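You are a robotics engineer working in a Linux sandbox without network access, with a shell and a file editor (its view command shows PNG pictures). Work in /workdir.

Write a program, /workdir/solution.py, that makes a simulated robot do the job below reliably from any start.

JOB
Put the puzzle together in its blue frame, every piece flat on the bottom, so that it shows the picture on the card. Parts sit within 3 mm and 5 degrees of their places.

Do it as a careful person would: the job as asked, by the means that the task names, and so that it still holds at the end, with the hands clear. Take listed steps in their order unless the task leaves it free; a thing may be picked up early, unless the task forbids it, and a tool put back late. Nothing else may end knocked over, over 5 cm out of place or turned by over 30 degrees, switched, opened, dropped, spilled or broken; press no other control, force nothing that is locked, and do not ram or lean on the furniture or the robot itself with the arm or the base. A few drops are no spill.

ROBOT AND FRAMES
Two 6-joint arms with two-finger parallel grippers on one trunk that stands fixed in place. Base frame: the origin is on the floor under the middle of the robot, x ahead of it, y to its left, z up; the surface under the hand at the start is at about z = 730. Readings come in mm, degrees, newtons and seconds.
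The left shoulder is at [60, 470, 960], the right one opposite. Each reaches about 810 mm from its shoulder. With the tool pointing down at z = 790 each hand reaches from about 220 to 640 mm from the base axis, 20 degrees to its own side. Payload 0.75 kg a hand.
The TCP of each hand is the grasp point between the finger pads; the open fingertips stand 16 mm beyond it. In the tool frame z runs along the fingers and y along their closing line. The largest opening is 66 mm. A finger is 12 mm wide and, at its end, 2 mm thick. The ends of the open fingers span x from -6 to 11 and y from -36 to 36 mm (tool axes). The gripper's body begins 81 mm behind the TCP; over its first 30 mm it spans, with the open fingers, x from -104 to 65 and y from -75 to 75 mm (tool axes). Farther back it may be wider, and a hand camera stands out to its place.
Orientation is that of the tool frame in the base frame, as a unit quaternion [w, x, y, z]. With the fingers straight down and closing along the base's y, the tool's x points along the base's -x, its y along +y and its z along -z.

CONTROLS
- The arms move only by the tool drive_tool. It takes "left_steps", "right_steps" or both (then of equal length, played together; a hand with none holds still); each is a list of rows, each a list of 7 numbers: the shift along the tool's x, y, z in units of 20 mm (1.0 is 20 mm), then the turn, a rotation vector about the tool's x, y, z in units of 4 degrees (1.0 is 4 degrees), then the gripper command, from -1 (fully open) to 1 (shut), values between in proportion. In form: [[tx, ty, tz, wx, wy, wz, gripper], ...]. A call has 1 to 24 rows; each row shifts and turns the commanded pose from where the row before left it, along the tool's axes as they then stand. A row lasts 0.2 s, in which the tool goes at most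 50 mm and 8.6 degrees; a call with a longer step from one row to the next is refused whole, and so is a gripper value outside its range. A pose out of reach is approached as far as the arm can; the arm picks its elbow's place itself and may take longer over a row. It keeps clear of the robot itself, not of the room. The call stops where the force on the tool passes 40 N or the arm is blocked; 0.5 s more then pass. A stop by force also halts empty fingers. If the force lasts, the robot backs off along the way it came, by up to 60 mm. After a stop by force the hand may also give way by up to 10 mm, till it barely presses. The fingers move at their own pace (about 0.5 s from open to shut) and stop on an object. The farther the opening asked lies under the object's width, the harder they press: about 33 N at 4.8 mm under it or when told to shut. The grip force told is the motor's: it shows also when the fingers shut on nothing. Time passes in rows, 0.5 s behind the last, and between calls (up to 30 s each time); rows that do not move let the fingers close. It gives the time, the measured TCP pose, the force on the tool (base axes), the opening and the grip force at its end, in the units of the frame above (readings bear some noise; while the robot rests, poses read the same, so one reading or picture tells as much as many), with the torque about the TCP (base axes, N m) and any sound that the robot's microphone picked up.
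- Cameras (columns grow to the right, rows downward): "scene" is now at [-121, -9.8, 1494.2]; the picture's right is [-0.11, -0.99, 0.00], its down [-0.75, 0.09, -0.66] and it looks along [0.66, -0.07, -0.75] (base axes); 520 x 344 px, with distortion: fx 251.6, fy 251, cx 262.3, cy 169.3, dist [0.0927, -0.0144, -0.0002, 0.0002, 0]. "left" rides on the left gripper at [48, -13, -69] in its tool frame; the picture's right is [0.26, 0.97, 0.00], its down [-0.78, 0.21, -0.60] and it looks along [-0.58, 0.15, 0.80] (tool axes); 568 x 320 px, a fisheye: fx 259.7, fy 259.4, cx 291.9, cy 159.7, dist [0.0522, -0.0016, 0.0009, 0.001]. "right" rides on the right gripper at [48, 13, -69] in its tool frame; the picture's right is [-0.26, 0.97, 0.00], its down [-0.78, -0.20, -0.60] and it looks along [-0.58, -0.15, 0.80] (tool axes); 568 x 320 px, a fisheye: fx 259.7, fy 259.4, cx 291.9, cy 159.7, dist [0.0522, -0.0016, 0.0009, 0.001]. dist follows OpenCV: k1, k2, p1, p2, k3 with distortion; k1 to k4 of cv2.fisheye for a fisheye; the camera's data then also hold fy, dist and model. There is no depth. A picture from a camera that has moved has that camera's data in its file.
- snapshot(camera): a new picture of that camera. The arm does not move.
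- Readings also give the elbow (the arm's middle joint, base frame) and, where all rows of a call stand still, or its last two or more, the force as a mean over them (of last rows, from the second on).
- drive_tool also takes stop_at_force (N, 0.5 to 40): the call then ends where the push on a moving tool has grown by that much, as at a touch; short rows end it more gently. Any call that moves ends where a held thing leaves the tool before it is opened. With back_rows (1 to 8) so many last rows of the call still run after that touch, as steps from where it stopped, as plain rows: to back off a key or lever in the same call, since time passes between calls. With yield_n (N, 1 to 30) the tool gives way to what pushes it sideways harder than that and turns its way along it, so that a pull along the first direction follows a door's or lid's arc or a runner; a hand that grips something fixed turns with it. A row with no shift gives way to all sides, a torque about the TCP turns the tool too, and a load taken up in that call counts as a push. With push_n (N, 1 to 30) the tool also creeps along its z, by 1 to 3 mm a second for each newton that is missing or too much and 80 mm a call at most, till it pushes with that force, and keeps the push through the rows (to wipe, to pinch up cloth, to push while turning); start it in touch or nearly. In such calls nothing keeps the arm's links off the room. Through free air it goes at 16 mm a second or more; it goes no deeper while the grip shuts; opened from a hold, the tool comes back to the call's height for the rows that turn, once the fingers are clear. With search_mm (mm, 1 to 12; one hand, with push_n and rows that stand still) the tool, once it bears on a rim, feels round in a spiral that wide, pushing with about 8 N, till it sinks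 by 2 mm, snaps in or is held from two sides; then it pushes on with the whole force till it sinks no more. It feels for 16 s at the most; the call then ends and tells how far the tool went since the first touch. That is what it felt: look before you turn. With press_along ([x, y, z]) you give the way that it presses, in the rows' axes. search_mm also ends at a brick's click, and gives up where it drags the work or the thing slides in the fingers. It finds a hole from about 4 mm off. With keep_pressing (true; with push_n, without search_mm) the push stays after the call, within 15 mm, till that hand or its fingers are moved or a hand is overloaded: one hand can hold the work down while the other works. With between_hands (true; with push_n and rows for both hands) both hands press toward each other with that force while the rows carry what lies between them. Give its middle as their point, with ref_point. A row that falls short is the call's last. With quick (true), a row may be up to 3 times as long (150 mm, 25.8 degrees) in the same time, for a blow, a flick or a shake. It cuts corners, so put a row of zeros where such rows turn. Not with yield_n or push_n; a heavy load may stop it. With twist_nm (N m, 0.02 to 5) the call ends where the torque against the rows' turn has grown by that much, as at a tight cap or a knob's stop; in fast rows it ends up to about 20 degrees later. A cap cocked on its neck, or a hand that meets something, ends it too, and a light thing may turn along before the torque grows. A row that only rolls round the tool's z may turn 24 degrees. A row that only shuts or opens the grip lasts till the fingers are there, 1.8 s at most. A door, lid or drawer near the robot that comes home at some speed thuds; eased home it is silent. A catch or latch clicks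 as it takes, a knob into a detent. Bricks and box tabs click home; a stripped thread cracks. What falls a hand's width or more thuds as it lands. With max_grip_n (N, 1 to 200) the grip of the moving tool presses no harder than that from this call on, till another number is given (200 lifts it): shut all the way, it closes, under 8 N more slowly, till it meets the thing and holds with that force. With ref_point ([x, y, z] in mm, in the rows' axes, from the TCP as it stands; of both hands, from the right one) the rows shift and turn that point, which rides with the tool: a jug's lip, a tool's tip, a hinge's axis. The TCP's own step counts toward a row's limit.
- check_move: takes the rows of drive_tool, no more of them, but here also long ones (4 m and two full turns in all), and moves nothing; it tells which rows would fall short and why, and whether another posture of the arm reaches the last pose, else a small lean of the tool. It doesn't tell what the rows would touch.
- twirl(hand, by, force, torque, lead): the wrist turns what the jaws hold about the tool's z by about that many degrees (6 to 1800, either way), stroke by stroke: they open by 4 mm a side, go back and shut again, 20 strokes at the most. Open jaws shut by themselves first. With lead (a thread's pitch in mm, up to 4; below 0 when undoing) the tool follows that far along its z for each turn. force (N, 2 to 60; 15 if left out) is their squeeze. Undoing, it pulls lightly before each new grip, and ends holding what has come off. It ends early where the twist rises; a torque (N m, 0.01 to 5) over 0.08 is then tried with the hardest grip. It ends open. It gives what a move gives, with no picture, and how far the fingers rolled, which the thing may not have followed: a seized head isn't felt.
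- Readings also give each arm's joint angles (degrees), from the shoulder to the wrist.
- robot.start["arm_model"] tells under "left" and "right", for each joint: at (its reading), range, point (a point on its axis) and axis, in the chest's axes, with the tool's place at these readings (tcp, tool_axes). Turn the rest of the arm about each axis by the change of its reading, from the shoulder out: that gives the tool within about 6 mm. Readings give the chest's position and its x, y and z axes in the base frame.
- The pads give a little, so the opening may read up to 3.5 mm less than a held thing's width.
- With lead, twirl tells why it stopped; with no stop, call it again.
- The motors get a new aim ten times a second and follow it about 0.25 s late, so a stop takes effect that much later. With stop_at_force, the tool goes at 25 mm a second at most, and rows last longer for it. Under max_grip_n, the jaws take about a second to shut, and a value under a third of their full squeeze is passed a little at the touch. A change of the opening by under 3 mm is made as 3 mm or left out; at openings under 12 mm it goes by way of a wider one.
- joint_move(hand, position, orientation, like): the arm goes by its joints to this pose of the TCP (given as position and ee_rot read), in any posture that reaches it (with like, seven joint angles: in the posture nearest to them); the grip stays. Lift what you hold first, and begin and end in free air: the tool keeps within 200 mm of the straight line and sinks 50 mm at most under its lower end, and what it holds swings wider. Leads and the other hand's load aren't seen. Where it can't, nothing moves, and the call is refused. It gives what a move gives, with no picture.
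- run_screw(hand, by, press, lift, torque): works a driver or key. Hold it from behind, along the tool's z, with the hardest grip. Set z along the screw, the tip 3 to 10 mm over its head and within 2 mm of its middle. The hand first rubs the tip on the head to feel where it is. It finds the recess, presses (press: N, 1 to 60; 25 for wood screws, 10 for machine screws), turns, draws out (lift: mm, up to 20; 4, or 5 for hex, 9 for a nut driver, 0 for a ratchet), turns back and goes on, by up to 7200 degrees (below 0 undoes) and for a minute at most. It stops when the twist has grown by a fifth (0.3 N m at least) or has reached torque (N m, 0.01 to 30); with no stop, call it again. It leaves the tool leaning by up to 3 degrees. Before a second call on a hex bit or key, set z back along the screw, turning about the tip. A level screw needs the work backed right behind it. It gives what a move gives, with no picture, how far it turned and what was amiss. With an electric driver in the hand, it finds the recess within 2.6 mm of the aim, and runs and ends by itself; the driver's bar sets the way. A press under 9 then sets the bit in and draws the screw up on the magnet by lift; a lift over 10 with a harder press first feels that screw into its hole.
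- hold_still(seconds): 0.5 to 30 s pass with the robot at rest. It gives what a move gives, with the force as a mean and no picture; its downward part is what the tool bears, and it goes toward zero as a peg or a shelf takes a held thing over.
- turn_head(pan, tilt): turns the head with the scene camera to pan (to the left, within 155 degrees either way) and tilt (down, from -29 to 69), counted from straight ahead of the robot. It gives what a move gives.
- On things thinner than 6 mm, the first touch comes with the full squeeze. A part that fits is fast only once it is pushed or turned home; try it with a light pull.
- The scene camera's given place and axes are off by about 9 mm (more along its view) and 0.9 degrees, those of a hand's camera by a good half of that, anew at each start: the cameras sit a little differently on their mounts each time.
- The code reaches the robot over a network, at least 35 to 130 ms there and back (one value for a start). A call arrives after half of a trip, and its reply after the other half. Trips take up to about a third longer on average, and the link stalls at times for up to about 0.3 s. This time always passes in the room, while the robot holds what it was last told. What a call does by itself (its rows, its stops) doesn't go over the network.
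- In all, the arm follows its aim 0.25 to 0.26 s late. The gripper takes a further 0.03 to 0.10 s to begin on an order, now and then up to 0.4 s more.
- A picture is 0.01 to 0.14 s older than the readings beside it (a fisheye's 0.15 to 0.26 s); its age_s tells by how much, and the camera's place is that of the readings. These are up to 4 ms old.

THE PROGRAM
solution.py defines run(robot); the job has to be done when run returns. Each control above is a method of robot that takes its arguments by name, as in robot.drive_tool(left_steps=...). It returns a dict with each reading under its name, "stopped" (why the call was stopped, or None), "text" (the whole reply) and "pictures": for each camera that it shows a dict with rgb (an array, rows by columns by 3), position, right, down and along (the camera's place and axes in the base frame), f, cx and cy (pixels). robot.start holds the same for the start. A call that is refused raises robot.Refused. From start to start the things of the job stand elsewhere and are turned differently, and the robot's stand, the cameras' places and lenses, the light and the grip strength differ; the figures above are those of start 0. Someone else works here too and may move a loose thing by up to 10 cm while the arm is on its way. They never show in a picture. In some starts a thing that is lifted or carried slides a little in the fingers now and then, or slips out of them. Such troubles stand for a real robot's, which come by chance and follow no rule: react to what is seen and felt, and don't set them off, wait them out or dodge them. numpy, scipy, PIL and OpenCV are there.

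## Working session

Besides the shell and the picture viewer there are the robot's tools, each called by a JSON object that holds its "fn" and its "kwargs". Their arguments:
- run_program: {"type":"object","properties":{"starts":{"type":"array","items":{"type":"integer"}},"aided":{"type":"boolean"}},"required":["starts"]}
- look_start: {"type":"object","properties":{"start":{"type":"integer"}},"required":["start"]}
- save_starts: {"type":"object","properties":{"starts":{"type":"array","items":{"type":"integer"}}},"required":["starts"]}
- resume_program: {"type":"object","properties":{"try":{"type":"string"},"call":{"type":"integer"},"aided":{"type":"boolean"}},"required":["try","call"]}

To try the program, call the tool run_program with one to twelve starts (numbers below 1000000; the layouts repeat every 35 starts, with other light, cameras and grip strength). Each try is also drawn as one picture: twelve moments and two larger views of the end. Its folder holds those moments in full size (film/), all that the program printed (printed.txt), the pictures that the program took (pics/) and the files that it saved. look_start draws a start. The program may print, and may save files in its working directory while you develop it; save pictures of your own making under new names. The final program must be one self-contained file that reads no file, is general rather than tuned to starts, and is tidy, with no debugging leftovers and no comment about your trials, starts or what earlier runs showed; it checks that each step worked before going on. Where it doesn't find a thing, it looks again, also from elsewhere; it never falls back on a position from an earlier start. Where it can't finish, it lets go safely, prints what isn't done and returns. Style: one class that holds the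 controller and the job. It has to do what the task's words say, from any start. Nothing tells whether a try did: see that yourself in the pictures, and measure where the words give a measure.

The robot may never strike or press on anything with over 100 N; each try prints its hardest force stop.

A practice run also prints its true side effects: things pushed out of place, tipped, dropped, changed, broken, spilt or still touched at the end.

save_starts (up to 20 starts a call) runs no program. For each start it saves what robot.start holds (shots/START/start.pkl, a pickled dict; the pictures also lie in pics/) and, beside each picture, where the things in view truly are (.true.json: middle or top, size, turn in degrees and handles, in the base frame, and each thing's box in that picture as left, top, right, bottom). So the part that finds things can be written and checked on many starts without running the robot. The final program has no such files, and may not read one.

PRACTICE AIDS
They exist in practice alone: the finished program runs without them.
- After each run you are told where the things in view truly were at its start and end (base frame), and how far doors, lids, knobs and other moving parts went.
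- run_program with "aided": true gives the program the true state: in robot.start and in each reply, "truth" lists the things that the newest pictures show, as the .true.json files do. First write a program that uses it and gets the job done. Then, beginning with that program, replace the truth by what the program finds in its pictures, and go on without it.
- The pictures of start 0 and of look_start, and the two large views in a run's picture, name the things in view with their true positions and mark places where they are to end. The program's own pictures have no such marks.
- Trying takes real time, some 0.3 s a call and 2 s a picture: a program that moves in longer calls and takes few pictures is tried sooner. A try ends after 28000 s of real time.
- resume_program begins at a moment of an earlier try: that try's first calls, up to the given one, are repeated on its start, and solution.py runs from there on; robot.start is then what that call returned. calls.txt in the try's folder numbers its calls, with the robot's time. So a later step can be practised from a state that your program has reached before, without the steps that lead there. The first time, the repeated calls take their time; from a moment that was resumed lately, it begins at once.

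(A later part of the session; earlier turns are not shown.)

```bash
cd /workdir/dev; cat src/20_vision.py src/40_plan.py
```

```text
    # ---- Reading the pictures ----

    def look(self, arm):
        """A new view from the arm's camera, with its colour cast taken out."""
        shot = self.robot.snapshot(camera=arm.hand)["pictures"][arm.hand]
        return self.make_view(arm, shot)

    def make_view(self, arm, shot):
        rgb = np.asarray(shot["rgb"], np.float32)
        pixels = rgb[::4, ::4].reshape(-1, 3)
        hue = chroma(pixels)
        plain = ((pixels.min(1) > 120) & (pixels.max(1) < 250)
                 & (abs(hue[:, 0] - 0.05) < 0.09) & (abs(hue[:, 1]) < 0.05))
        if plain.sum() > 500 and len(arm.tints) < 12:
            arm.tints.append(np.median(unit(pixels[plain]), 0) / unit(np.array([1.06, 1.02, 0.92])))
        if arm.tints:
            rgb = rgb / np.median(arm.tints, 0).astype(np.float32)
        view = SimpleNamespace(
            arm=arm, shot=shot, rgb=rgb, hue=chroma(rgb), joints=arm.joints, camera=self.tool(arm) @ arm.mount,
            middle=np.array([shot["cx"], shot["cy"]]), focal=np.array([shot["f"], shot["fy"]]),
            distortion=np.r_[np.asarray(shot["dist"])[3::-1], 1])
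        view.free = np.zeros(rgb.shape[:2], np.uint8)
        cv2.circle(view.free, tuple(view.middle.astype(int).tolist()), 285, 1, -1)
        lengths = np.arange(0, 81, 5)
        for side in (1, -1):
            outline = np.r_[finger_line("front", arm.opening, side, lengths[::-1]),
                            finger_line("back", arm.opening, side, lengths)]
            self.hide(view, project(view, apply(self.tool(arm), outline)))
        return view

    @staticmethod
    def hide(view, pixels):
        """Mark a polygon of the view, with a small border, as not to be read."""
        polygon = [np.round(pixels).astype(np.int32)]
        view.free = view.free.copy()
        cv2.fillPoly(view.free, polygon, 0)
        cv2.polylines(view.free, polygon, True, 0, 5)

    @staticmethod
    def colour_edges(profile, slope, edges):
        """How well each step along the search lines passes from the inner to the outer colour."""
        hue = chroma(profile)
        inside, outside = np.roll(hue, 4, 1), np.roll(hue, -4, 1)
        inner, outer = edges["inner"][:, None], edges["outer"][:, None]
        differs = 1 - np.exp(-((inside - outside) ** 2).sum(-1) / 0.08 ** 2)
        strength = np.linalg.norm(slope, axis=2) + abs(slope[..., 0] - slope[..., 2])
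        fits = np.where(np.isnan(outer[..., 0]), differs, likeness(outside, np.nan_to_num(outer)))
        seams, light = edges["seam"], profile[edges["seam"]].mean(2)
        strength[seams] = 5 * gaussian_filter1d(light, 2.0, axis=1, order=2)
        fits[seams] = light < 0.94 * np.minimum(np.roll(light, 5, 1), np.roll(light, -5, 1))
        return strength, likeness(inside, inner) * fits

    @staticmethod
    def dark_edges(profile, slope, edges):
        """How well each step along the search lines passes from a dark finger to the light."""
        return np.maximum(slope.mean(2), 0), np.roll(profile.max(2), 5, 1) < 100

    def find_edges(self, view, edges, reach, judge):
        """For each modelled edge: its pixel, the direction across it, and the seen edge's offset."""
        pixels = project(view, edges["point"])
        across = unit(project(view, edges["point"] + 0.1 * edges["ahead"]) - pixels)[:, ::-1] * (1, -1)
        outward = project(view, edges["point"] + 0.1 * edges["normal"]) - pixels
        across *= np.sign((across * outward).sum(1, keepdims=True))
        steps = np.arange(-reach - 4, reach + 4.1, 0.5)
        lines = pixels[:, None] + steps[:, None] * across[:, None]
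        profile = sample(view.rgb, lines)
        strength, fits = judge(profile, 2 * gaussian_filter1d(profile, 1.4, axis=1, order=1), edges)
        free = sample(view.free, lines) > 0
        peak = (strength >= np.roll(strength, 1, 1)) & (strength >= np.roll(strength, -1, 1))
        score = np.minimum(strength, 60) * fits * peak * np.roll(free, 3, 1) * np.roll(free, -3, 1)
        score *= (abs(steps) <= reach) * np.exp(-0.5 * (steps / reach) ** 2)
        row, best = np.arange(len(edges)), np.clip(score.argmax(1), 1, len(steps) - 2)
        before, top, after = (strength[row, best + shift] for shift in (-1, 0, 1))
        offsets = steps[best] + 0.25 * (before - after) / np.minimum(before - 2 * top + after, -1e-6)
        found = (score[row, best] > 4) & (fits[row, best] > 0.25)
        return pixels, across, np.where(found, offsets, np.nan), free[:, len(steps) // 2]

    def fit(self, view, edges, start, freedom, reaches, judge=None, play=None):
        """Move a model from a pose till its edges lie on the view's.

        freedom: how far it may plausibly shift and turn, in its own axes. reaches: the search
        widths in pixels, from coarse to fine. play: how far each of its parts may slide and turn
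        by itself. The result has the pose, the slides, the number and the share of visible edge
        samples that fit, and how uncertain the pose remains.
        """
        def points_at(values):
            slides = values[6:].reshape(-1, 3)[parts] if play else np.zeros((1, 3))
            return apply(start @ nudge(values[:6], centre),
                         edges["point"] + slides * (1, 1, 0) + slides[:, 2:] * levers)

        labels, parts = np.unique(edges["part"], return_inverse=True)
        centre = edges["point"].mean(0)
        middles = np.array([edges["point"][edges["part"] == label].mean(0) for label in labels])
        levers = np.radians(np.cross((0, 0, 1), edges["point"] - middles[parts]))
        stiffness = np.diag(1 / np.r_[freedom, np.outer(1 + (labels == RIM), play or ()).ravel()] ** 2)
        change = np.zeros(len(stiffness))
        for reach in reaches:
            placed = moved(edges, start @ nudge(change[:6], centre))
            placed["point"] = points = points_at(change)
            pixels, across, offsets, free = self.find_edges(view, placed, reach, judge or self.colour_edges)
            gradients = np.stack([((project(view, points + 0.01 * axis) - pixels) * across).sum(1)
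                                  for axis in np.eye(3)], 1)
            slopes = np.stack([((points_at(change + 0.01 * axis) - points) * gradients).sum(1)
                               for axis in np.eye(len(change))], 1) * 1e4
            slopes, offsets = slopes[~np.isnan(offsets)], offsets[~np.isnan(offsets)]
            noise, update = max(0.35, reach / 5), np.zeros(len(change))
            for loosen in (3, 2, 1.5, 1, 1, 1):
                misses = offsets - slopes @ update
                weights = 0.15 / (noise ** 2 + (misses / loosen) ** 2)
                information = slopes.T @ (slopes * weights[:, None]) + stiffness
                update = np.linalg.solve(information, slopes.T @ (offsets * weights) - stiffness @ change)
            change = change + update
        count = int((abs(offsets - slopes @ update) < 0.7).sum())
        slides = {label: nudge((x, y, 0, 0, 0, yaw), middle)
                  for label, middle, (x, y, yaw) in zip(labels, middles, change[6:].reshape(-1, 3))}
        return SimpleNamespace(pose=start @ nudge(change[:6], centre), slides=slides, count=count,
                               support=count / max(free.sum(), min(0.3 * len(edges), 100)),
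                               doubt=np.sqrt(np.diag(np.linalg.inv(information))[:6]))

    @staticmethod
    def best_pose(view, features, points, expected, poses):
        """Among many poses of a model, the one where the view best agrees with its colours."""
        expected = expected - expected.mean(0)
        features = cv2.GaussianBlur(features, (0, 0), 2.5).reshape(*view.free.shape, -1)
        features = features * view.free[..., None]
        scores = []
        for first in range(0, len(poses), 2000):
            batch = poses[first:first + 2000]
            places = np.einsum("nij,kj->nki", batch[:, :3, :3], points) + batch[:, None, :3, 3]
            seen = sample(features, project(view, places)).reshape(len(batch), len(points), -1)
            scores.append((seen * expected).sum((1, 2)))
        return poses[np.concatenate(scores).argmax()]

    def find_frame(self, view, near, spread):
        """Search around a pose for the blue rim. The fit, or None."""
        rim, beside = (along_polygon(box(-100 - out, -75 - out, 100 + out, 75 + out), 16)[0]
                       for out in (9.5, 30))
        within = along_polygon(box(-88, -63, 88, 63), 16)[0]
        for piece in self.placed:
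            within = within[painted(self.models[piece].mask, within) == 0]
        points = np.r_[rim, beside, within]
        expected = (np.arange(len(points)) < len(rim))[:, None] * 1.0
        shifts = np.arange(-spread, spread + 1, 10)
        poses = np.array([near @ pose((x, y, z), turn("z", yaw))
                          for yaw in range(-15, 16, 6) for z in (-20, 0, 20)
                          for x, y in grid(shifts, shifts)])
        start = self.best_pose(view, colour_features(view.hue)[..., 0],
                               np.c_[points, np.full(len(points), RIM_Z)], expected, poses)
        fit = self.fit(view, self.landmarks(view, start), start, (30, 30, 30, 6, 6, 6), (16, 12, 8, 5, 3, 2))
        return fit if fit.support > 0.35 and fit.doubt.max() < 1.0 else None

    def landmarks(self, view, frame):
        """The edges of the frame and of the pieces in it, in the puzzle's axes.

        Where the view shows the rim's outer wall, the frame's outline is the foot of that wall.
        """
        rim = self.rim_edges.copy()
        sight = apply(inverse(frame), view.camera[:3, 3]) - rim["point"]
        rim["point"][(sight * rim["normal"]).sum(1) > 0, 2] = BOARD_Z
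        return np.concatenate([rim] + [moved(self.seated_edges(piece), place)
                                       for piece, place in self.placed.items()])

    def seated_edges(self, piece):
        """A piece's edges as they show between the other pieces in the frame."""
        edges = self.models[piece].edges.copy()
        for other in set(self.placed) - {piece}:
            beyond = painted(self.models[other].mask, edges["point"] + 1.5 * edges["normal"])
            edges["seam"] |= np.isnan(edges["outer"][:, 0]) & (beyond > 0)
        edges["point"][edges["seam"]] += HALF_GAP * edges["normal"][edges["seam"]]
        return edges

    def find_card(self, view):
        """The pose of the card's picture, if the view shows the harbour on it, else None."""
        points = grid(np.linspace(-92, 92, 13), np.linspace(-68, 68, 10), [0])
        expected = colour_features(chroma(painted(cv2.blur(self.picture, (60, 60)), points)))
        ahead, aside = self.frame[:2, 3]
        poses = np.array([pose((x, y, CARD_HEIGHT), turn("z", yaw - 90) @ turn("x", 90 - CARD_LEAN))
                          for yaw in range(-30, 31, 10) for x in np.arange(ahead + 200, ahead + 440, 15)
                          for y in np.arange(aside - 200, aside + 201, 12)])
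        start = self.best_pose(view, colour_features(view.hue), points * CARD_SCALE, expected, poses)
        edges = self.inside_edges.copy()
        edges["point"] *= CARD_SCALE
        fit = self.fit(view, edges, start, (20, 20, 20, 4, 8, 3), (10, 8, 5, 3, 2))
        return fit.pose if fit.support > 0.3 else None

    def make_templates(self):
        """Every piece from above at 36 turns, 2.5 mm to the pixel: its colours, their strength, its
        face, and its face with the border that is bare round a piece that lies alone."""
        offsets = grid(np.arange(-18, 19), np.arange(-18, 19)) * 2.5
        features = colour_features(chroma(self.picture[::4, ::4]))
        colours, faces, areas = [], [], []
        for model in self.models:
            mask = model.mask[::4, ::4]
            layers = np.dstack([features * mask[..., None], cv2.dilate(mask, np.ones((21, 21))), mask])
            layers = cv2.GaussianBlur(layers, (0, 0), 3, borderType=cv2.BORDER_CONSTANT)
            for yaw in range(0, 360, 10):
                points = offsets @ turn("z", yaw)[:2, :2] + model.centre[:2]
                pixels = (points * (2, -2) + (199.5, 149.5))[None]
                patch = sample(layers[..., :4], pixels)[0]
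                faces.append(sample(layers[..., 4], pixels)[0] ** 2)
                distance = np.abs(points) - (100, 75)
                colours.append(patch[:, :3].T.ravel())
                areas.append(np.maximum(patch[:, 3], (distance.max(1) > -1) & (distance.max(1) < 5)
                                        & (np.abs(points - model.centre[:2]).max(1) < 32)))
        colours, faces, areas = (np.array(part, np.float32) for part in (colours, faces, areas))
        return colours, (colours.reshape(len(areas), 3, -1) ** 2).sum(1), faces, areas

    def match_pieces(self, view, middle, half, pieces, on_top):
        """Where in an area the view looks like one of these pieces: (score, piece, pose), best first.

        on_top: seek them lying on the frame or on other pieces, not on the bare board or table.
        """
        height = self.frame[2, 3] + (10 if on_top else BOARD_Z + THICKNESS - 2)
        xs, ys = (np.arange(centre - size - 45, centre + size + 45, 2.5)
                  for centre, size in zip(middle, half))
        points = grid(xs, ys, [height]).reshape(len(xs), len(ys), 3)
        pixels = project(view, points)
        sight = view.camera[:3, 3] - points
        free = (sample(view.free, pixels) > 0) & (sight[..., 2] > 0.45 * np.linalg.norm(sight, axis=2))
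        overhang = points + sight * (PLATFORM_TOP - height) / max(sight[0, 0, 2], 100)
        free &= (overhang[..., 0] > PLATFORM_FRONT) & (points[..., 0] > PLATFORM_FRONT)
        free &= on_top | ~self.on_fixtures(points)
        blur = max(0.3, 250 / np.linalg.norm(view.camera[:3, 3] - (*middle, height)) - 0.4)
        features = sample(cv2.GaussianBlur(colour_features(view.hue), (0, 0), blur), pixels) * free[..., None]
        layers = np.dstack([features, (features ** 2).sum(2), free]).astype(np.float32)
        windows = np.lib.stride_tricks.sliding_window_view(layers, (37, 37), (0, 1))
        busy = cv2.blur(np.sqrt(layers[..., 3]), (13, 13))[18:-18, 18:-18]
        spots = np.argwhere((busy > 0.12) & (busy > 0.6 * cv2.dilate(busy, np.ones((13, 13)))))
        chosen = (np.array(pieces)[:, None] * 36 + np.arange(36)).ravel()
        colours, energies, faces, areas = (part[chosen] for part in self.templates)
        areas = faces if on_top else areas
        scores = np.zeros((len(spots), len(chosen)), np.float32)
        for first in range(0, len(spots), 1000):
            patches = windows[tuple(spots[first:first + 1000].T)].reshape(-1, 5, 37 * 37)
            agreement = patches[:, :3].reshape(len(patches), -1) @ colours.T
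            shown = patches[:, 4] @ energies.T / energies.sum(1)
            norm = np.sqrt((patches[:, 3] @ areas.T + 2) * (shown * energies.sum(1) + 2))
            scores[first:first + 1000] = agreement / norm * np.minimum(1, 0.55 + 0.5 * shown)
        matches = []
        while scores.size and scores.max() > 0.66 and len(matches) < 30:
            spot, template = np.unravel_index(scores.argmax(), scores.shape)
            piece, yaw = divmod(int(chosen[template]), 36)
            place = pose(points[tuple(spots[spot] + 18)], turn("z", 10 * yaw))
            matches.append((float(scores[spot, template]), piece, place @ pose(-self.models[piece].centre)))
            near = np.linalg.norm(spots - spots[spot], axis=1) < 14
            rivals = scores[near]
            rivals[(rivals < scores[spot, template] - 0.06) | (chosen // 36 == piece)] = 0
            scores[near] = rivals
        return matches

    def on_fixtures(self, points):
        """Which points lie on the rim, on a piece in the frame, or at the card and behind it."""
        local = apply(inverse(self.frame), points)
        outside = (np.abs(local[..., :2]) - RIM_OUTER).max(-1)
        covered = (outside < 4) & (outside > -21)
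        for piece in self.placed:
            covered |= (outside < 0) & (painted(self.models[piece].mask, local) > 0)
        if self.card is not None:
            covered |= apply(inverse(self.card), points)[..., 2] < 5
        return covered

    def search_widths(self, view, piece, place):
        """From coarse to fine, the widths in pixels that a piece's edges are sought in."""
        distance = np.linalg.norm(apply(place, self.models[piece].centre) - view.camera[:3, 3])
        return [max(2.0, round(width * view.focal[0] / distance)) for width in (5, 3.5, 2, 1, 0.5)]

    def fit_piece(self, view, piece, start, coarse=True):
        """Fit a piece near a pose, trying tilted starts too if a level one doesn't do."""
        model, best = self.models[piece], None
        for tilt in ((0, 0), (13, 0), (-13, 0), (0, 13), (0, -13)):
            guess = start @ nudge((0, 0, 0, *tilt, 0), model.centre)
            fit = self.fit(view, model.edges, guess, (5, 5, 6, 5, 5, 6), self.search_widths(view, piece, start))
            if best is None or fit.support > best.support:
                best = fit
            if best.support > 0.7 or not coarse:
                break
        return best

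    def fit_seated(self, view, piece, place):
        """Fit a piece between its neighbours, near a pose in the frame."""
        start = self.puzzle @ place
        return self.fit(view, self.seated_edges(piece), start, (2, 2, 3, 3, 3, 2),
                        self.search_widths(view, piece, start)[1:])

    # ---- Planning a piece's way ----

    def strain(self, hand, tool, margin=3.0):
        """The cost of working at a pose; infinite if it is out of reach or too near something."""
        joints = self.reachable(hand, tool, margin)
        if joints is None:
            return np.inf
        body = apply(tool, HAND_BODY)[4:]
        room = min(self.clearance(tool), self.clearance(raised(tool, 40)))
        deck = np.maximum(body[:, 0] - PLATFORM_FRONT, body[:, 2] - PLATFORM_TOP - 15).min()
        if room < 12 or deck < -12 or self.scrapes(body):
            return np.inf
        return (max(joints[1] - 54, 0) / 7 + max(abs(joints[5]) - 150, 0) / 15
                + max(25 - joints[4], 0) / 8 + max(40 - room, 0) / 15 + max(30 - deck, 0) / 12)

    def scrapes(self, body):
        """Whether the lowest edge of a leaning hand's body comes too near what lies under it."""
        ends = body[np.argsort(body[:, 2])[:2]]
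        if ends[0, 2] > FACE_HEIGHT + 18:
            return False
        edge = np.linspace(*ends, 7)
        local = apply(inverse(self.frame), edge)
        tops = np.where((np.abs(local[:, :2]) - RIM_OUTER).max(1) < 25, 0, BOARD_Z) + self.frame[2, 3]
        for piece, known in self.loose.items():
            near = np.linalg.norm((edge - self.centre_of(piece))[:, :2], axis=1) < 65
            tops[near] = np.maximum(tops[near], apply(known.pose, self.models[piece].outline)[:, 2].max())
        return (edge[:, 2] - tops).min() < 8

    def finger_room(self, piece, tool, width):
        """The cost of the fingers coming down on the frame or near other pieces."""
        fingers = apply(tool, grid((-5, 3, 11), np.outer((-1, 1), (width / 2 + 2, width / 2 + 9)).ravel(), [16]))
        local = apply(inverse(self.frame), fingers)
        room = -10 if (self.top_at(local) > np.maximum(local[:, 2], -THICKNESS)).any() else np.inf
        for other, known in self.loose.items():
            if other != piece and np.linalg.norm(self.centre_of(other) - tool[:3, 3]) < 110:
                outline = apply(known.pose, self.models[other].outline)[:, :2].astype(np.float32)
                room = min(room, *(-cv2.pointPolygonTest(outline, point, True)
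                                   for point in fingers[:, :2].tolist()))
        return 0 if room > 6 else min((6 - room) / 2, 8)

    def options(self, piece, place, choices, loose=True):
        """Of these (cost, arm, grip), those that work with the piece at a pose, cheapest first."""
        rated = []
        for cost, arm, grip in choices:
            tool = place @ grip.tool
            cost += self.strain(arm.hand, tool)
            if cost < np.inf:
                rated.append((cost + (self.finger_room(piece, tool, grip.width) if loose else 0), arm, grip))
        return sorted(rated, key=lambda each: each[0])

    def choices(self, piece, grips):
        return [(grip.cost + 3 * self.failures.count((piece, arm.hand, id(grip))), arm, grip)
                for arm in self.arms.values() for grip in grips]

    def allowed(self, arm, tool):
        """Near the robot's own body, ask it whether the hand may go there with some room to spare."""
        if apply(tool, HAND_BODY)[:, 0].min() > PLATFORM_FRONT + 110:
            return True
        self.make_way(arm)
        goal = backward(arm.hand, tool) - arm.offsets
        high = backward(arm.hand, pose((90, 0, 150)) @ tool)
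        poses = [forward(arm.hand, arm.aim + part * (high - arm.aim)) for part in np.linspace(0, 1, 7)]
        poses += [pose(shift) @ forward(arm.hand, goal) for shift in ((0, 0, 55), (-5, 0, 20), (-5, 0, -6))]
        reply = self.robot.check_move(**{f"{arm.hand}_steps": self.rows_between(poses, arm.command)})
        return not re.search(r"short: row (\d+, )*[789]\b", reply["text"])

    def resting_places(self, piece):
        """Free flat spots on the board, or in the empty part of the frame, to put a piece down."""
        spots = []
        for x, y in grid(np.arange(-320, 321, 16), np.arange(-120, 121, 15)):
            if abs(x) < 49 and abs(y) < 23:
                spot = np.array([x, y, 0.0])
                if any(np.linalg.norm(self.models[other].outline - spot, axis=1).min() < 55
                       or painted(self.models[other].mask, spot) for other in self.placed):
                    continue
            elif np.linalg.norm(np.maximum(np.abs((x, y)) - RIM_OUTER, 0)) > 64:
                spot = np.array([x, y, BOARD_Z + THICKNESS])
            else:
                continue
            spot = apply(self.frame, spot)
            if all(np.linalg.norm(apply(known.pose, self.models[other].outline) - spot, axis=1).min() > 52
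                   for other, known in self.loose.items() if other != piece):
                spots.append(spot)
        return spots

    def plan(self, piece):
        """(arm, grip, resting pose) for the piece's next move; no resting pose means into the frame."""
        model, now = self.models[piece], self.loose[piece].pose
        behind = [normal for normal, _, joint in piece_sides(piece) if joint and joint[2] in self.placed]
        finishes = self.options(piece, self.frame, [
            (cost + 0.7 * (not any(normal @ grip.facing > 0.5 for normal in behind)), arm, grip)
            for cost, arm, grip in self.choices(piece, model.shallow_grips)], loose=False)
        if not finishes:
            return None
        plans = [(cost, arm, grip, None) for cost, arm, grip in self.options(piece, now, finishes)]
        if not plans or plans[0][0] > finishes[0][0] + DETOUR_COST:
            starts = self.options(piece, now, self.choices(piece, model.deep_grips))
            hands = [SHOULDERS[each[1].hand] for each in starts[:1] + finishes[:1]]
            spots = sorted(self.resting_places(piece), key=lambda spot: max(
                abs(np.linalg.norm((spot - shoulder)[:2]) - 430) for shoulder in hands) + max(320 - spot[0], 0))
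            for spot, yaw in itertools.product(spots[:12], range(0, 360, 30)):
                rest = pose(spot, turn("z", yaw)) @ pose(-model.centre)
                seconds = self.options(piece, rest, finishes[:16], loose=False)
                for cost, arm, grip in self.options(piece, rest, starts[:24], loose=False)[:4] if seconds else ():
                    plans.append((seconds[0][0] + DETOUR_COST + (cost - starts[0][0]) / 2, arm, grip, rest))
        refused = []
        for _, arm, grip, rest in sorted(plans, key=lambda each: each[0]):
            if (arm.hand, id(grip)) in refused:
                continue
            if not self.allowed(arm, now @ grip.tool):
                refused.append((arm.hand, id(grip)))
            elif self.allowed(arm, (self.frame if rest is None else rest) @ grip.tool):
                return arm, grip, rest
        return None

    def next_move(self):
        """The piece to move next and its plan, or None.

        Pieces go in from the far left corner on, so that each meets two neighbours at most.
        """
        def out_of_turn(piece):
            return sum(joint[2] not in self.placed for _, _, joint in piece_sides(piece)[2:] if joint)

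        for piece in sorted((piece for piece in ORDER if piece in self.loose), key=out_of_turn):
            plan = self.plan(piece)
            if plan:
                return piece, plan
        return None
```

```bash
cd /workdir/dev; cat src/50_hands.py
```

```text
    # ---- Picking up ----

    def sight_piece(self, arm, piece, search):
        """Fit a loose piece in a new view, searching round its last place if asked. The fit, or None."""
        view, known = self.look(arm), self.loose[piece]
        centre = self.centre_of(piece)
        fit = self.fit_piece(view, piece, known.pose, coarse=False)
        if search or fit.support < 0.55:
            known.quality = 0
            found = self.note_pieces(view, centre[:2], (140, 140)).get(piece, fit)
            fit = max(fit, found, key=lambda each: each.support)
        if fit.support < 0.5:
            self.loose.pop(piece, None)
            return None
        self.loose[piece] = SimpleNamespace(pose=fit.pose, quality=1.0 + 0.3 * fit.support, doubt=0.0)
        return fit

    def pick(self, arm, piece, grip):
        """Take a piece by a planned grip and lift it. False, with an empty hand, if that failed."""
        expected, centre = self.loose[piece].pose, self.models[piece].centre
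        self.set_opening(arm, min(grip.width + 13, FULL_OPENING))
        if not self.travel(arm, raised(expected @ grip.tool, 50)):
            return self.give_up(arm, piece, grip)
        fit = self.sight_piece(arm, piece, search=True)
        if not fit:
            self.note("NOT THERE")
            return False
        change = change_of(inverse(expected) @ fit.pose, centre)
        if (np.linalg.norm(change[:3]) > 25 or np.linalg.norm(change[3:]) > 12
                or self.reachable(arm.hand, fit.pose @ grip.tool, 1.5) is None):
            self.note("ELSEWHERE", change)
            return False
        height = 15.0
        for _ in range(10):
            if not self.step(arm, fit.pose @ pose((0, 0, height)) @ grip.tool, pace=8):
                return self.give_up(arm, piece, grip)
            fit = self.sight_piece(arm, piece, search=False)
            if not fit:
                self.note("VANISHED")
                self.rise(arm, 50)
                return False
            miss = change_of(inverse(fit.pose) @ self.tool(arm) @ inverse(grip.tool), apply(grip.tool, TIP))
            along, across = abs(miss[:2] @ grip.facing), abs(miss[1::-1] @ grip.facing)
            self.note("pick", height, miss, fit.support)
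            if height == 0 and along < 1.5 and across < 2.0 and abs(miss[2]) < 1.0:
                break
            height = 0.0 if along < 3 and across < 3.5 and miss[2] < height + 4 else 15.0
        else:
            return self.give_up(arm, piece, grip)
        self.set_opening(arm, grip.width - 7)
        arm.held = SimpleNamespace(piece=piece, width=grip.width,
                                   pose=grip.swing @ inverse(self.tool(arm)) @ fit.pose)
        self.note("shut", arm.opening, grip.width)
        if abs(arm.opening - grip.width + 1) < 3.2:
            self.rise(arm, 35)
            if self.sight_held(arm, self.look(arm)):
                del self.loose[piece]
                return True
        return self.give_up(arm, piece, grip)

    def give_up(self, arm, piece, grip):
        """Let go, get clear, and remember that this grip didn't work."""
        self.note("GIVE UP", piece)
        self.failures.append((piece, arm.hand, id(grip)))
        arm.held = None
        self.set_opening(arm, FULL_OPENING)
        self.rise(arm, 45)
        return False

    def rise(self, arm, height):
        tool = self.tool(arm)
        return self.step(arm, raised(tool, min(height, max(830 - tool[2, 3], 0))), pace=15, learn=0)

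    def sight_held(self, arm, view):
        """Update how the piece lies in the fingers and mask it in the view. False if it is gone."""
        held, model = arm.held, self.models[arm.held.piece]
        if arm.opening < held.width - 4.5:
            self.note("GONE", arm.opening)
            return False
        start = self.tool(arm) @ held.pose
        fit = self.fit(view, model.edges, start, (1, 1, 1, 2, 2, 1), (4, 2, 2))
        if fit.support < 0.65:
            fit = max(fit, self.fit_piece(view, held.piece, start), key=lambda each: each.support)
        self.note("held", change_of(inverse(start) @ fit.pose, model.centre), fit.support)
        if fit.support < 0.4:
            return False
        held.pose = inverse(self.tool(arm)) @ fit.pose
        prism = apply(fit.pose, np.r_[model.outline, model.outline - (0, 0, THICKNESS)])
        pixels = project(view, prism).reshape(2, -1, 2)
        for part in np.linspace(0, 1, 7):
            self.hide(view, pixels[0] + part * (pixels[1] - pixels[0]))
        return True

    # ---- Putting in ----

    def sight_puzzle(self, view, tracking):
        """Update the poses of the frame and the pieces in it from a view. False if it isn't seen."""
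        freedom, reaches = ((0.8, 0.8, 0.6, 0.2, 0.2, 0.4), (6, 4, 2, 2)) if tracking else (
            (4, 4, 3, 0.8, 0.8, 1), (14, 9, 5, 3, 2))
        fit = self.fit(view, self.landmarks(view, self.puzzle), self.puzzle, freedom, reaches,
                       play=(0.4, 0.4, 0.5))
        if tracking and fit.support < 0.4:
            return self.sight_puzzle(view, False)
        self.note("frame", change_of(inverse(self.puzzle) @ fit.pose @ fit.slides[RIM], np.zeros(3)), fit.support, fit.count)
        if fit.support < 0.35:
            return False
        self.puzzle = fit.pose @ fit.slides[RIM]
        for piece, place in self.placed.items():
            self.placed[piece] = inverse(fit.slides[RIM]) @ fit.slides[piece] @ place
        return True

    def seat(self, piece):
        """The pose in the frame that leaves a piece most room between its neighbours."""
        sides, centre = piece_sides(piece), self.models[piece].centre
        slopes, shifts = list(0.12 * np.eye(3)), [0.0] * 3
        for index, (normal, distance, joint) in enumerate(sides):
            if joint and joint[2] in self.placed:
                head = joint[0] + joint[1] * KNOB_REACH * normal
                spots = [(head, normal), (head, normal[::-1]), (head, normal[::-1])]
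                spots += [(normal * distance + sides[other][0] * sides[other][1], normal)
                          for other in (index - 1, index - 3)]
                for point, direction in spots:
                    point, direction = np.r_[point, 0], np.r_[direction, 0]
                    slopes.append([*direction[:2], np.radians(np.cross(point - centre, direction)[2])])
                    shifts.append((apply(self.placed[joint[2]], point) - point) @ direction)
        x, y, yaw = np.linalg.lstsq(np.array(slopes), np.array(shifts), rcond=None)[0]
        return nudge((x, y, 0, 0, 0, yaw), centre)

    def held_place(self, arm):
        return inverse(self.puzzle) @ self.tool(arm) @ arm.held.pose

    def held_heights(self, arm):
        """The heights of the held piece's underside over the frame's floor."""
        return apply(self.held_place(arm), self.models[arm.held.piece].outline)[:, 2]

    def sunk(self, piece, place):
        """How far a piece at a pose in the frame has sunk between its neighbours, at the least."""
        edges = self.seated_edges(piece)
        return THICKNESS - apply(place, edges["point"][edges["seam"]])[:, 2].max(initial=0)

    def watch(self, arm, moved_freely):
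        """Follow the held piece and the frame after a move.

        Raises LookupError if the arm was stopped, or the piece or the frame is no longer seen.
        """
        view = self.look(arm)
        if not (self.sight_held(arm, view) and self.sight_puzzle(view, tracking=True) and moved_freely):
            raise LookupError

    def steer(self, arm, goal, pace=6.0, learn=0.0):
        """Step the held piece to a pose in the frame and look. How far its underside is off sideways."""
        self.watch(arm, self.step(arm, self.puzzle @ goal @ inverse(arm.held.pose), pace, learn))
        model = self.models[arm.held.piece]
        underside = model.outline - (0, 0, THICKNESS)
        self.note("  at", change_of(self.held_place(arm), model.centre - (0, 0, THICKNESS)), "goal", change_of(goal, model.centre)[[0, 1, 2, 5]])
        return abs(apply(self.held_place(arm), underside) - apply(goal, underside))[:, :2].max()

    def interlock(self, arm):
        """Set the held piece on its neighbours and wiggle it till it sinks in. False if it won't."""
        piece = arm.held.piece
        underside = self.models[piece].centre - (0, 0, THICKNESS)
        for press in (3.0, 3.0, 4.0, 2.5):
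            for attempt in range(4):
                miss = self.steer(arm, raised(self.seat(piece), THICKNESS + 2.5), learn=0.5)
                if miss < 1.2 + 0.2 * attempt and self.held_heights(arm).max() < THICKNESS + 5.5:
                    break
            self.steer(arm, raised(self.seat(piece), THICKNESS - 1), pace=1.0)
            for radius in (1.2, 2.0, 2.8, 3.6, 2.0, 3.2):
                depth = self.sunk(piece, self.held_place(arm))
                if depth > 2.2:
                    return True
                if np.ptp(self.held_heights(arm)) > 4:
                    self.steer(arm, raised(self.seat(piece), THICKNESS - depth - 2), pace=1.5)
                point = apply(self.tool(arm) @ arm.held.pose, underside)
                miss = (apply(self.puzzle @ self.seat(piece), underside) - point)[:2]
                self.watch(arm, self.rub(arm, point, press, spiral(miss, 1.2 if depth > 1.2 else radius)))
                self.note("SWEEP", radius, miss, self.sunk(piece, self.held_place(arm)), np.ptp(self.held_heights(arm)))
            if self.sunk(piece, self.held_place(arm)) > 1.8:
                return True
            self.steer(arm, raised(self.held_place(arm), 6.0), pace=2.0)
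        return False

    def lowest_height(self, arm):
        """How far over the floor the held piece has to stay for the fingers to clear the others."""
        half = arm.held.width / 2
        spans = np.outer((-1, 1), (half + 2, half + 5, half + 8)).ravel()
        ends = apply(inverse(arm.held.pose), np.r_[grid((-2, 3, 8), spans, [16]), grid((-7, 12), spans, [8])])
        return max(0.0, (self.top_at(ends) - ends[:, 2]).max())

    def lower(self, arm):
        """Take the held piece past the rim and as far down as the fingers allow. False if it hangs
        on the top of a neighbour."""
        rim = THICKNESS + RIM_Z
        inward = -sum((normal for normal, _, joint in piece_sides(arm.held.piece) if not joint), np.zeros(2))
        for margin in (0.8, 1.2, 1.8, 2.4) if inward.any() else ():
            lowest = self.lowest_height(arm)
            self.steer(arm, pose((*margin * inward, rim + 2.5)), learn=0.25)
            self.steer(arm, pose((*margin * inward, max(lowest - 2, rim - 5))), pace=2.0)
            heights = self.held_heights(arm)
            self.note("RIM", heights.min(), heights.max(), lowest)
            if heights.max() > THICKNESS - 1:
                return False
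            if heights.max() < max(rim - 0.8, lowest + 0.6):
                break
        for _ in range(3):
            lowest = self.lowest_height(arm)
            miss = self.steer(arm, pose((0, 0, lowest - 0.3)), pace=3.0, learn=0.25)
            heights = self.held_heights(arm)
            self.note("LOWER", miss, heights.min(), heights.max(), lowest)
            if heights.max() > THICKNESS - 1 or (heights.min() < lowest + 1.0 and miss < 1.0):
                break
        return heights.max() < THICKNESS - 1

    def hover(self, arm):
        """Carry the held piece over its place and sight the frame, seeking it anew if it has moved."""
        for _ in range(3):
            goal = self.frame @ inverse(arm.held.pose)
            if self.strain(arm.hand, goal, margin=1.0) == np.inf or not self.travel(arm, raised(goal, 42)):
                return False
            view, self.puzzle = self.look(arm), self.frame
            if not self.sight_held(arm, view):
                return False
            if self.sight_puzzle(view, tracking=False):
                return True
            if not self.relocate(arm):
                return False
        return False

    def insert(self, arm):
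        """Bring the held piece into its place. False if it isn't in.

        A piece that is hooked into others is never drawn out again, for it would lift them too.
        """
        piece = arm.held.piece
        if not self.hover(arm):
            return False
        alone = not any(joint and joint[2] in self.placed for _, _, joint in piece_sides(piece))
        try:
            for _ in range(2):
                self.steer(arm, raised(self.seat(piece), THICKNESS + 9), pace=8, learn=0.7)
                if not (alone or self.interlock(arm)):
                    return False
                if self.lower(arm):
                    return True
                self.steer(arm, raised(self.held_place(arm), 12.0))
        except LookupError:
            return self.held_heights(arm).max() < THICKNESS - 2.5
        return False

    def release(self, arm):
        """Open the fingers a little, rise, and note where the piece now lies."""
        held, arm.held = arm.held, None
        self.loose[held.piece] = SimpleNamespace(pose=self.tool(arm) @ held.pose, quality=0.0, doubt=9.0)
        self.set_opening(arm, min(held.width + 9, FULL_OPENING))
        self.rise(arm, 35)

    def put_down(self, arm, rest):
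        """Set the held piece down at a resting pose. False if it was lost on the way."""
        if not self.travel(arm, raised(rest, 35) @ inverse(arm.held.pose)):
            return False
        if not self.sight_held(arm, self.look(arm)):
            return False
        for height in (5.0, 0.0):
            self.step(arm, raised(rest, height) @ inverse(arm.held.pose), learn=0.5 * (height > 0))
        return True

    def top_at(self, points):
        """The height of the board, the frame or a piece in it under points in the puzzle's axes."""
        outside = (np.abs(points[..., :2]) - RIM_OUTER).max(-1)
        tops = np.select([outside > 0, outside > -RIM_WIDTH], [BOARD_Z, RIM_Z], -THICKNESS)
        for piece in self.placed:
            tops[(outside <= -RIM_WIDTH) & (painted(self.models[piece].mask, points) > 0)] = 0
        return tops
```

```bash
cd /workdir/dev; cat src/60_job.py src/dbg.py; cat e0.py e1.py rep.py mkres.py ed.py mk.sh
```

```text
    # ---- Checking ----

    def book(self, view, piece, guess):
        """Fit a piece at its seat, or else near a guess, and book it as placed if it lies flat
        between its neighbours, otherwise as loose. Its pose in the frame, or None if it isn't seen."""
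        self.placed.pop(piece, None)
        self.loose.pop(piece, None)
        model, seat = self.models[piece], self.seat(piece)
        fit = self.fit_seated(view, piece, seat)
        if fit.support < 0.75:
            fit = max(fit, self.fit_piece(view, piece, guess), key=lambda each: each.support)
        if fit.support < 0.5:
            self.note("SEAT unseen", piece, fit.support)
            return None
        place = inverse(self.puzzle) @ fit.pose
        self.note("SEAT", piece, change_of(place, model.centre), fit.support, apply(place, model.outline)[:, 2].max())
        if self.is_flat(piece, place) and self.distance(piece, inverse(seat) @ place) < 3.5:
            self.placed[piece] = nudge(change_of(place, model.centre) * (1, 1, 0, 0, 0, 1), model.centre)
        else:
            self.loose[piece] = SimpleNamespace(pose=fit.pose, quality=1.0 + 0.3 * fit.support, doubt=0.0)
        return place

    def is_flat(self, piece, place):
        return apply(place, self.models[piece].outline)[:, 2].max() < 1.7

    def is_hooked(self, piece, place):
        """Whether a piece at a pose in the frame is near enough to its seat to be pressed home."""
        return self.distance(piece, inverse(self.seat(piece)) @ place) < 6 and self.sunk(piece, place) > 2

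    def distance(self, piece, place):
        """How far a pose is from the piece's place, in mm; a turn counts in the tolerances' ratio."""
        x, y, _, _, _, yaw = change_of(place, self.models[piece].centre)
        return max(np.hypot(x, y), abs(yaw) * 3 / 5)

    def press(self, piece, place):
        """Press a piece down with shut fingers and push it to its place. The arm used, or None."""
        spot = self.models[piece].centre + np.r_[np.clip(place[2, :2] * 150, -9, 9), 0]
        rotations = [upright(heading, lean) for heading in range(0, 360, 45) for lean in (5, 15, 25)]
        touches = [SimpleNamespace(tool=pose(spot - rotation @ TIP, rotation)) for rotation in rotations]
        choices = [(3 * touch.tool[2, 0] + self.effort(arm, self.frame @ touch.tool) / 100, arm, touch)
                   for arm in self.arms.values() for touch in touches]
        for _, arm, touch in self.options(piece, self.frame, choices, loose=False)[:6]:
            if self.allowed(arm, self.frame @ touch.tool):
                break
        else:
            return None
        self.set_opening(arm, 0.0)
        self.puzzle, (x, y, height) = self.frame, apply(place, spot) - spot
        if (self.travel(arm, self.frame @ pose((x, y, 32)) @ touch.tool)
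                and self.sight_puzzle(self.look(arm), tracking=False)
                and self.step(arm, self.puzzle @ pose((x, y, height + 5)) @ touch.tool)
                and self.step(arm, self.puzzle @ pose((x, y, -1)) @ touch.tool, pace=2.0, learn=0)):
            self.slide_tip(arm, self.puzzle[:2, :2] @ (-x, -y), shake=not self.is_flat(piece, place))
        self.rise(arm, 40)
        self.set_opening(arm, FULL_OPENING)
        return arm

    def slide_tip(self, arm, shift, shake):
        """Bear down with the fingertips and move them by a level shift, after a shake if asked."""
        tip = apply(self.tool(arm), TIP)
        goal = tip[:2] + shift
        for _ in range(1 + shake):
            self.rub(arm, tip, 5.0, spiral((0, 0), 2.0) if shake else np.zeros((2, 2)))
            tip = apply(self.tool(arm), TIP)
        for extra in (1.5, 2.5, 3.5, 4.5):
            miss = goal - tip[:2]
            self.note("SHOVE", shift, miss, tip[2])
            if np.linalg.norm(miss) < 0.7:
                break
            self.rub(arm, tip, 3.5, np.outer(np.linspace(0.25, 1, 4), miss + extra * unit(miss)))
            tip = apply(self.tool(arm), TIP)

    def settle(self, arm, piece, guess, tolerance):
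        """Check a piece in the frame from where the arm is, and press it home if it stands proud
        or lies off its place. True if it was right at the first look."""
        for attempt in range(4):
            view = self.look(arm)
            place = self.book(view, piece, guess) if self.sight_puzzle(view, tracking=False) else None
            if place is None:
                self.recover(piece, apply(guess, self.models[piece].centre))
                return False
            if piece in self.placed and self.distance(piece, place) < tolerance:
                return attempt == 0
            if attempt == 3 or not self.is_hooked(piece, place):
                return False
            self.note("PRESS", piece)
            guess, arm = self.puzzle @ place, self.press(piece, place)
            if not arm:
                return False

    def check(self, piece, guess, tolerance):
        """Go and settle a piece that should be at its seat. True if it was right."""
        self.checks.append(piece)
        view = self.view_spot(apply(self.frame, self.models[piece].centre), 130, self.checks.count(piece) - 1,
                              leans=(5, 15, 25))
        self.puzzle = self.frame
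        return bool(view) and self.settle(view.arm, piece, guess, tolerance)

    def recover(self, piece, spot):
        """Look for a piece that went astray near a spot."""
        self.note("RECOVER", piece, spot)
        self.placed.pop(piece, None)
        self.loose.pop(piece, None)
        for variant in range(4):
            view = self.view_spot(np.r_[spot[:2], FACE_HEIGHT], 230 - 50 * (variant % 2), variant)
            if view and (piece in self.note_pieces(view, spot[:2], (150, 150))
                         or self.note_fallen(view, piece, spot[:2])):
                return

    def inspect(self, tolerance):
        """Look at each piece in the frame from close above, and correct those that need it.
        True if all were right."""
        due = list(self.placed)
        for variant, aside in itertools.product(range(2), (-50, 50)):
            group = [piece for piece in due if self.models[piece].centre[0] * aside > 0]
            view = group and self.view_spot(apply(self.frame, (aside, 0, 0)), 160, variant, (15, 25))
            self.puzzle = self.frame
            if not view or not self.sight_puzzle(view, tracking=False):
                continue
            for piece in group:
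                fit = self.fit_seated(view, piece, self.placed[piece])
                place = inverse(self.puzzle) @ fit.pose
                self.note("CHECKED", piece, change_of(place, self.models[piece].centre), fit.support, fit.doubt, change_of(self.placed[piece], self.models[piece].centre)[[0, 1, 5]])
                if (fit.support > 0.6 and self.is_flat(piece, place)
                        and self.distance(piece, self.placed[piece]) < tolerance):
                    due.remove(piece)
        self.note("DOUBTED", due)
        return all([self.check(piece, self.frame @ self.placed[piece], tolerance) for piece in due])

    # ---- The job ----

    def move_piece(self, piece, arm, grip, rest):
        """Take a piece into the frame or to a resting pose, and see what became of it.
        False if the pieces in the frame may have been disturbed."""
        origin = self.centre_of(piece)
        clear = piece not in self.loose_in_frame()
        self.note("== piece", piece, arm.hand, grip.facing, np.degrees(np.arccos(-grip.tool[2, 2])).round(), rest is not None, origin)
        if not self.pick(arm, piece, grip):
            if piece not in self.loose:
                self.recover(piece, origin)
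            return clear
        if rest is None and self.insert(arm):
            self.release(arm)
            return self.settle(arm, piece, self.loose[piece].pose, tolerance=4.0) and clear
        if rest is None:
            self.note("INSERT FAILED")
            self.failures.append((piece, arm.hand, id(grip)))
            self.rise(arm, 30)
            clear, rest = False, self.refuge(arm) if self.sight_held(arm, self.look(arm)) else None
        rested = rest is not None and self.put_down(arm, rest)
        spot = self.tool(arm)[:3, 3]
        self.release(arm)
        if not (rested and self.sight_piece(arm, piece, search=False)):
            self.recover(piece, spot)
        return clear

    def refuge(self, arm):
        """The easiest resting pose for the held piece, or None."""
        centre = self.models[arm.held.piece].centre
        rests = [pose(spot, turn("z", yaw)) @ pose(-centre)
                 for spot in self.resting_places(arm.held.piece)[::3] for yaw in range(0, 360, 45)]
        tools = [rest @ inverse(arm.held.pose) for rest in rests]
        costs = [self.strain(arm.hand, tool) + self.effort(arm, tool) / 100 for tool in tools]
        for index in np.argsort(costs)[:5]:
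            if costs[index] < np.inf and self.allowed(arm, tools[index]):
                return rests[index]
        return None

    def assemble(self):
        """Put in all the pieces, and inspect the puzzle till it is right."""
        sought, inspections, undisturbed = [], 0, True
        for _ in range(MOST_MOVES):
            left = [piece for piece in ORDER if piece not in self.placed]
            hooked = [piece for piece, known in self.loose.items() if self.checks.count(piece) < 2
                      and self.is_hooked(piece, inverse(self.frame) @ known.pose)]
            if hooked:
                self.check(hooked[0], self.loose[hooked[0]].pose, tolerance=4.0)
            elif not left:
                inspections += 1
                if inspections > 4 or self.inspect(tolerance=2.0):
                    return
            elif left[0] not in self.loose and sought.count(left[0]) < 2:
                sought.append(left[0])
                self.survey(left[:1])
            elif not undisturbed and set(left) <= set(self.loose) - set(self.loose_in_frame()):
                self.inspect(tolerance=4.0)
                undisturbed = True
            elif move := self.next_move():
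                undisturbed &= self.move_piece(move[0], *move[1])
            else:
                return

    def loose_in_frame(self):
        return [piece for piece in self.loose
                if (abs(apply(inverse(self.frame), self.centre_of(piece))[:2]) < RIM_OUTER).all()]

    def run(self):
        views = self.find_fingertips() and self.calibrate()
        if not views:
            print("Not done: the blue frame was not found.")
            return
        for view in views:
            self.note_pieces(view, self.frame[:2, 3], (300, 500))
        self.survey(PIECES)
        self.note("frame", self.frame[:3, 3], "card", self.card is not None, {i: round(float(k.quality), 2) for i, k in self.loose.items()})
        self.assemble()
        for arm in self.arms.values():
            if not arm.parked:
                self.park(arm)
        left = [piece for piece in PIECES if piece not in self.placed or self.distance(piece, self.placed[piece]) > 3]
        print(f"Not done: pieces {left} are not in their places." if left else "The puzzle is complete.")

    def note(self, *values):
        print(self.robot.t, *[round(float(v), 2) if isinstance(v, (float, np.floating)) else v for v in values])


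import pickle, time, builtins
np.set_printoptions(precision=2, suppress=True, linewidth=200)
_lines = []
def print(*a, end='\n'): _lines.append(' '.join(map(str, a)) + end)
class Spy:
    def __init__(s, robot): s.r = robot; s.log = []; s.start = robot.start; s.Refused = robot.Refused; s.job = None; s.tag = ''; s.t = 0
    def __getattr__(s, name):
        def call(**kw):
            rep = getattr(s.r, name)(**kw); s.t = rep.get('time_s', s.t)
            e = dict(name=name, kw=kw, tag=s.tag, t=s.t, rep={k: v for k, v in rep.items() if k != 'pictures'})
            if name == 'snapshot':
                shot = dict(rep['pictures'][kw['camera']]); shot['rgb'] = None; e['shot'] = shot; e['n'] = sum(x['name'] == 'snapshot' for x in s.log)
                j = s.job
                e['state'] = pickle.loads(pickle.dumps(dict(arms=j.arms, frame=j.frame, puzzle=j.puzzle, card=j.card, loose=j.loose, placed=j.placed)))
                print('   snap', e['n'], 'call', len(s.log) + 1)
            if name == 'check_move' and 'short' in rep['text']: print('CHECK', rep['text'][:200].replace('\n', '|'))
            if name == 'drive_tool' and (rep['stopped'] or 'short' in rep['text']): print('STOP', s.tag, rep['stopped'], rep['text'][:300].replace('\n', '|'))
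            s.log.append(e); return rep
        return call
def spied(robot, cls, method):
    spy = Spy(robot); job = spy.job = cls(spy); t = time.process_time()
    try: getattr(job, method)()
    finally:
        open('notes.txt', 'w').write(''.join(_lines))
        pickle.dump(dict(log=spy.log, start=robot.start), open('log.pkl', 'wb')); builtins.print('placed', len(job.placed), 'cpu', round(time.process_time() - t), 'sim', spy.t, 'calls', len(spy.log))
def run(robot): spied(robot, PuzzleJob, 'run')
class Dropper(PuzzleJob):
    rng=None; drops=0
    def hover(self, arm):
        if self.rng is None: self.rng=np.random.default_rng(int(abs(self.frame[0,3])*1000))
        r=self.rng
        if self.drops<4 and len(self.placed)>=2 and r.random()<0.3:
            kind=r.integers(4); xy=r.uniform(-70,70,2)*(kind>=2)+r.uniform(-2,2,2); h=(25,42,48,48)[kind]
            goal=raised(self.frame@pose((*xy,0))@inverse(arm.held.pose),h)
            if self.strain(arm.hand,goal)<np.inf:
                self.drops+=1; self.note("DROP",kind,xy); keep=arm.command
                if kind==3:
                    self.make_way(arm); path=self.route(arm.hand,self.tool(arm),goal); self.follow(arm,path[:-4]); arm.command=-1.0; self.follow(arm,path[-4:])
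                else: self.travel(arm,goal); self.set_opening(arm,66)
                arm.command=keep; self.drive(arm,[],rest=3); return False
        return super().hover(arm)
def run(robot): spied(robot, Dropper, 'run')
import glob, pickle, time, json, sys
for f in sorted(glob.glob('/workdir/dev/src/[0-8]*.py')): SRC = globals().get('SRC', '') + open(f).read()
exec(SRC)
np.set_printoptions(precision=2, suppress=True, linewidth=200)
SIZES=[(60,47),(53,61),(74,47),(50,61),(46,79),(80,52),(47,79),(64,52),(60,48),(53,62),(74,48),(50,62)]
class Run:
    def __init__(s, name):
        s.dir = glob.glob(f'/workdir/runs/{name}*')[0]; d = pickle.load(open(s.dir + '/log.pkl', 'rb')); s.log = d['log']
        d['start'] = d['start'] if (d['start'].get('pictures') or {}).get('left') else pickle.load(open(glob.glob(f"/workdir/runs/019_start{s.dir.split('start')[-1]}")[0] + '/log.pkl', 'rb'))['start']
        s.job = PuzzleJob(SimpleNamespace(start=d['start'])); s.snaps = [e for e in s.log if e['name'] == 'snapshot']
        s.files = sorted((f for f in glob.glob(s.dir + '/pics/*.png') if not f.split('/')[-1].startswith('000')), key=lambda f: int(f.split('/')[-1].split('_')[0]))
        s.num = int(s.dir.split('start')[-1])
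    def state(s, n):
        for k, v in pickle.loads(pickle.dumps(s.snaps[n]['state'])).items(): setattr(s.job, k, v)
    def view(s, n, final=False):
        e = s.snaps[n]; s.state(n); h = e['kw']['camera']
        if final:
            st = s.snaps[-1]['state']; s.job.frame = st['frame']; s.job.arms[h].offsets = st['arms'][h].offsets; s.job.arms[h].mount = st['arms'][h].mount
        shot = dict(e['shot']); shot['rgb'] = cv2.imread(s.files[n])[:, :, ::-1]
        return s.job.make_view(s.job.arms[h], shot)
    def truth(s):
        out = {}
        for f in glob.glob(f'/workdir/shots/{s.num % 35}/pics/*.true.json'):
            for t in json.load(open(f))['things']:
                if t['name'] == 'puzzle piece': out[SIZES.index(tuple(map(int, t['size'][:2])))] = t
                else: out[t['name']] = t
        return out
def canvas(v, k=1.4, mask=False):
    im = np.clip(v.rgb[:, :, ::-1], 0, 255).astype(np.uint8)
    if mask: im[v.free == 0] = im[v.free == 0] * 0.6 + (0, 0, 80)
    return cv2.resize(im, None, fx=k, fy=k, interpolation=cv2.INTER_CUBIC)
def dots(im, v, P, col=(0, 255, 0), r=0):
    k = im.shape[1] / 568
    for u in project(v, P):
        if np.isfinite(u).all() and abs(u).max() < 2000: cv2.circle(im, tuple(np.round((u + .5) * k - .5).astype(int).tolist()), r, col, -1)
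def text(im, t, p=(5, 18), col=(0, 0, 255)): cv2.putText(im, t, tuple(map(int, p)), 0, .55, col, 2)
def sheet(ims, cols):
    ims = list(ims)
    while len(ims) % cols: ims.append(ims[0] * 0)
    cv2.imwrite('/workdir/dev/out/m.png', np.vstack([np.hstack(ims[i:i + cols]) for i in range(0, len(ims), cols)]))
def yaw_of(T): return np.degrees(np.arctan2(T[1, 0], T[0, 0]))
def bbc(m): return (m.outline.min(0) + m.outline.max(0)) / 2
# usage: mkres.py RUN snap driver.py  -> solution.py that restores the job's state at that snapshot
import sys,pickle,base64,glob,subprocess,re
run,n,drv=sys.argv[1],int(sys.argv[2]),sys.argv[3]
d=f'/workdir/runs/{run}'; L=pickle.load(open(d+'/log.pkl','rb')); snaps=[e for e in L['log'] if e['name']=='snapshot']
st=snaps[n]['state']; call=[i for i,e in enumerate(L['log']) if e is snaps[n]][0]
src=''.join(open(f).read() for f in sorted(glob.glob('src/[0-8]*.py')))+open('src/dbg.py').read()
shots={h:{k:v for k,v in s.items() if k!='rgb'} for h,s in L['start']['pictures'].items()}
src+=f"\nimport base64\nSTATE,SHOTS=pickle.loads(base64.b64decode({base64.b64encode(pickle.dumps((st,shots)))!r}))\n"+open(drv).read()
src+='''
def run(robot):
    if not robot.start.get('pictures') or 'left' not in robot.start['pictures']: robot.start['pictures']=SHOTS
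    def go(self):
        for k,v in STATE.items(): setattr(self,k,v)
        self.take_readings(robot.start); experiment(self)
    PuzzleJob.go=go; spied(robot,PuzzleJob,'go')
'''
open('../solution.py','w').write(src); compile(src,'s','exec')
print('call',call,'t',L['log'][call-1]['t']); print(open(d+'/calls.txt').read().split('\n')[call-2:call+2])
def sub(p,a,b):
    s=open(p).read(); assert s.count(a)>=1,(p,a); open(p,'w').write(s.replace(a,b))
def between(p,a,b,new):
    s=open(p).read(); i=s.index(a); j=s.index(b,i) if b else len(s); open(p,'w').write(s[:i]+new+s[j:])
H,M,V,S,P,D,J=['/workdir/dev/src/'+f for f in ('00_head.py','10_motion.py','20_vision.py','30_survey.py','40_plan.py','50_hands.py','60_job.py')]
#!/bin/bash
cd /workdir/dev; cat src/[0-8]*.py src/dbg.py $1 > ../solution.py; python -m py_compile ../solution.py
```

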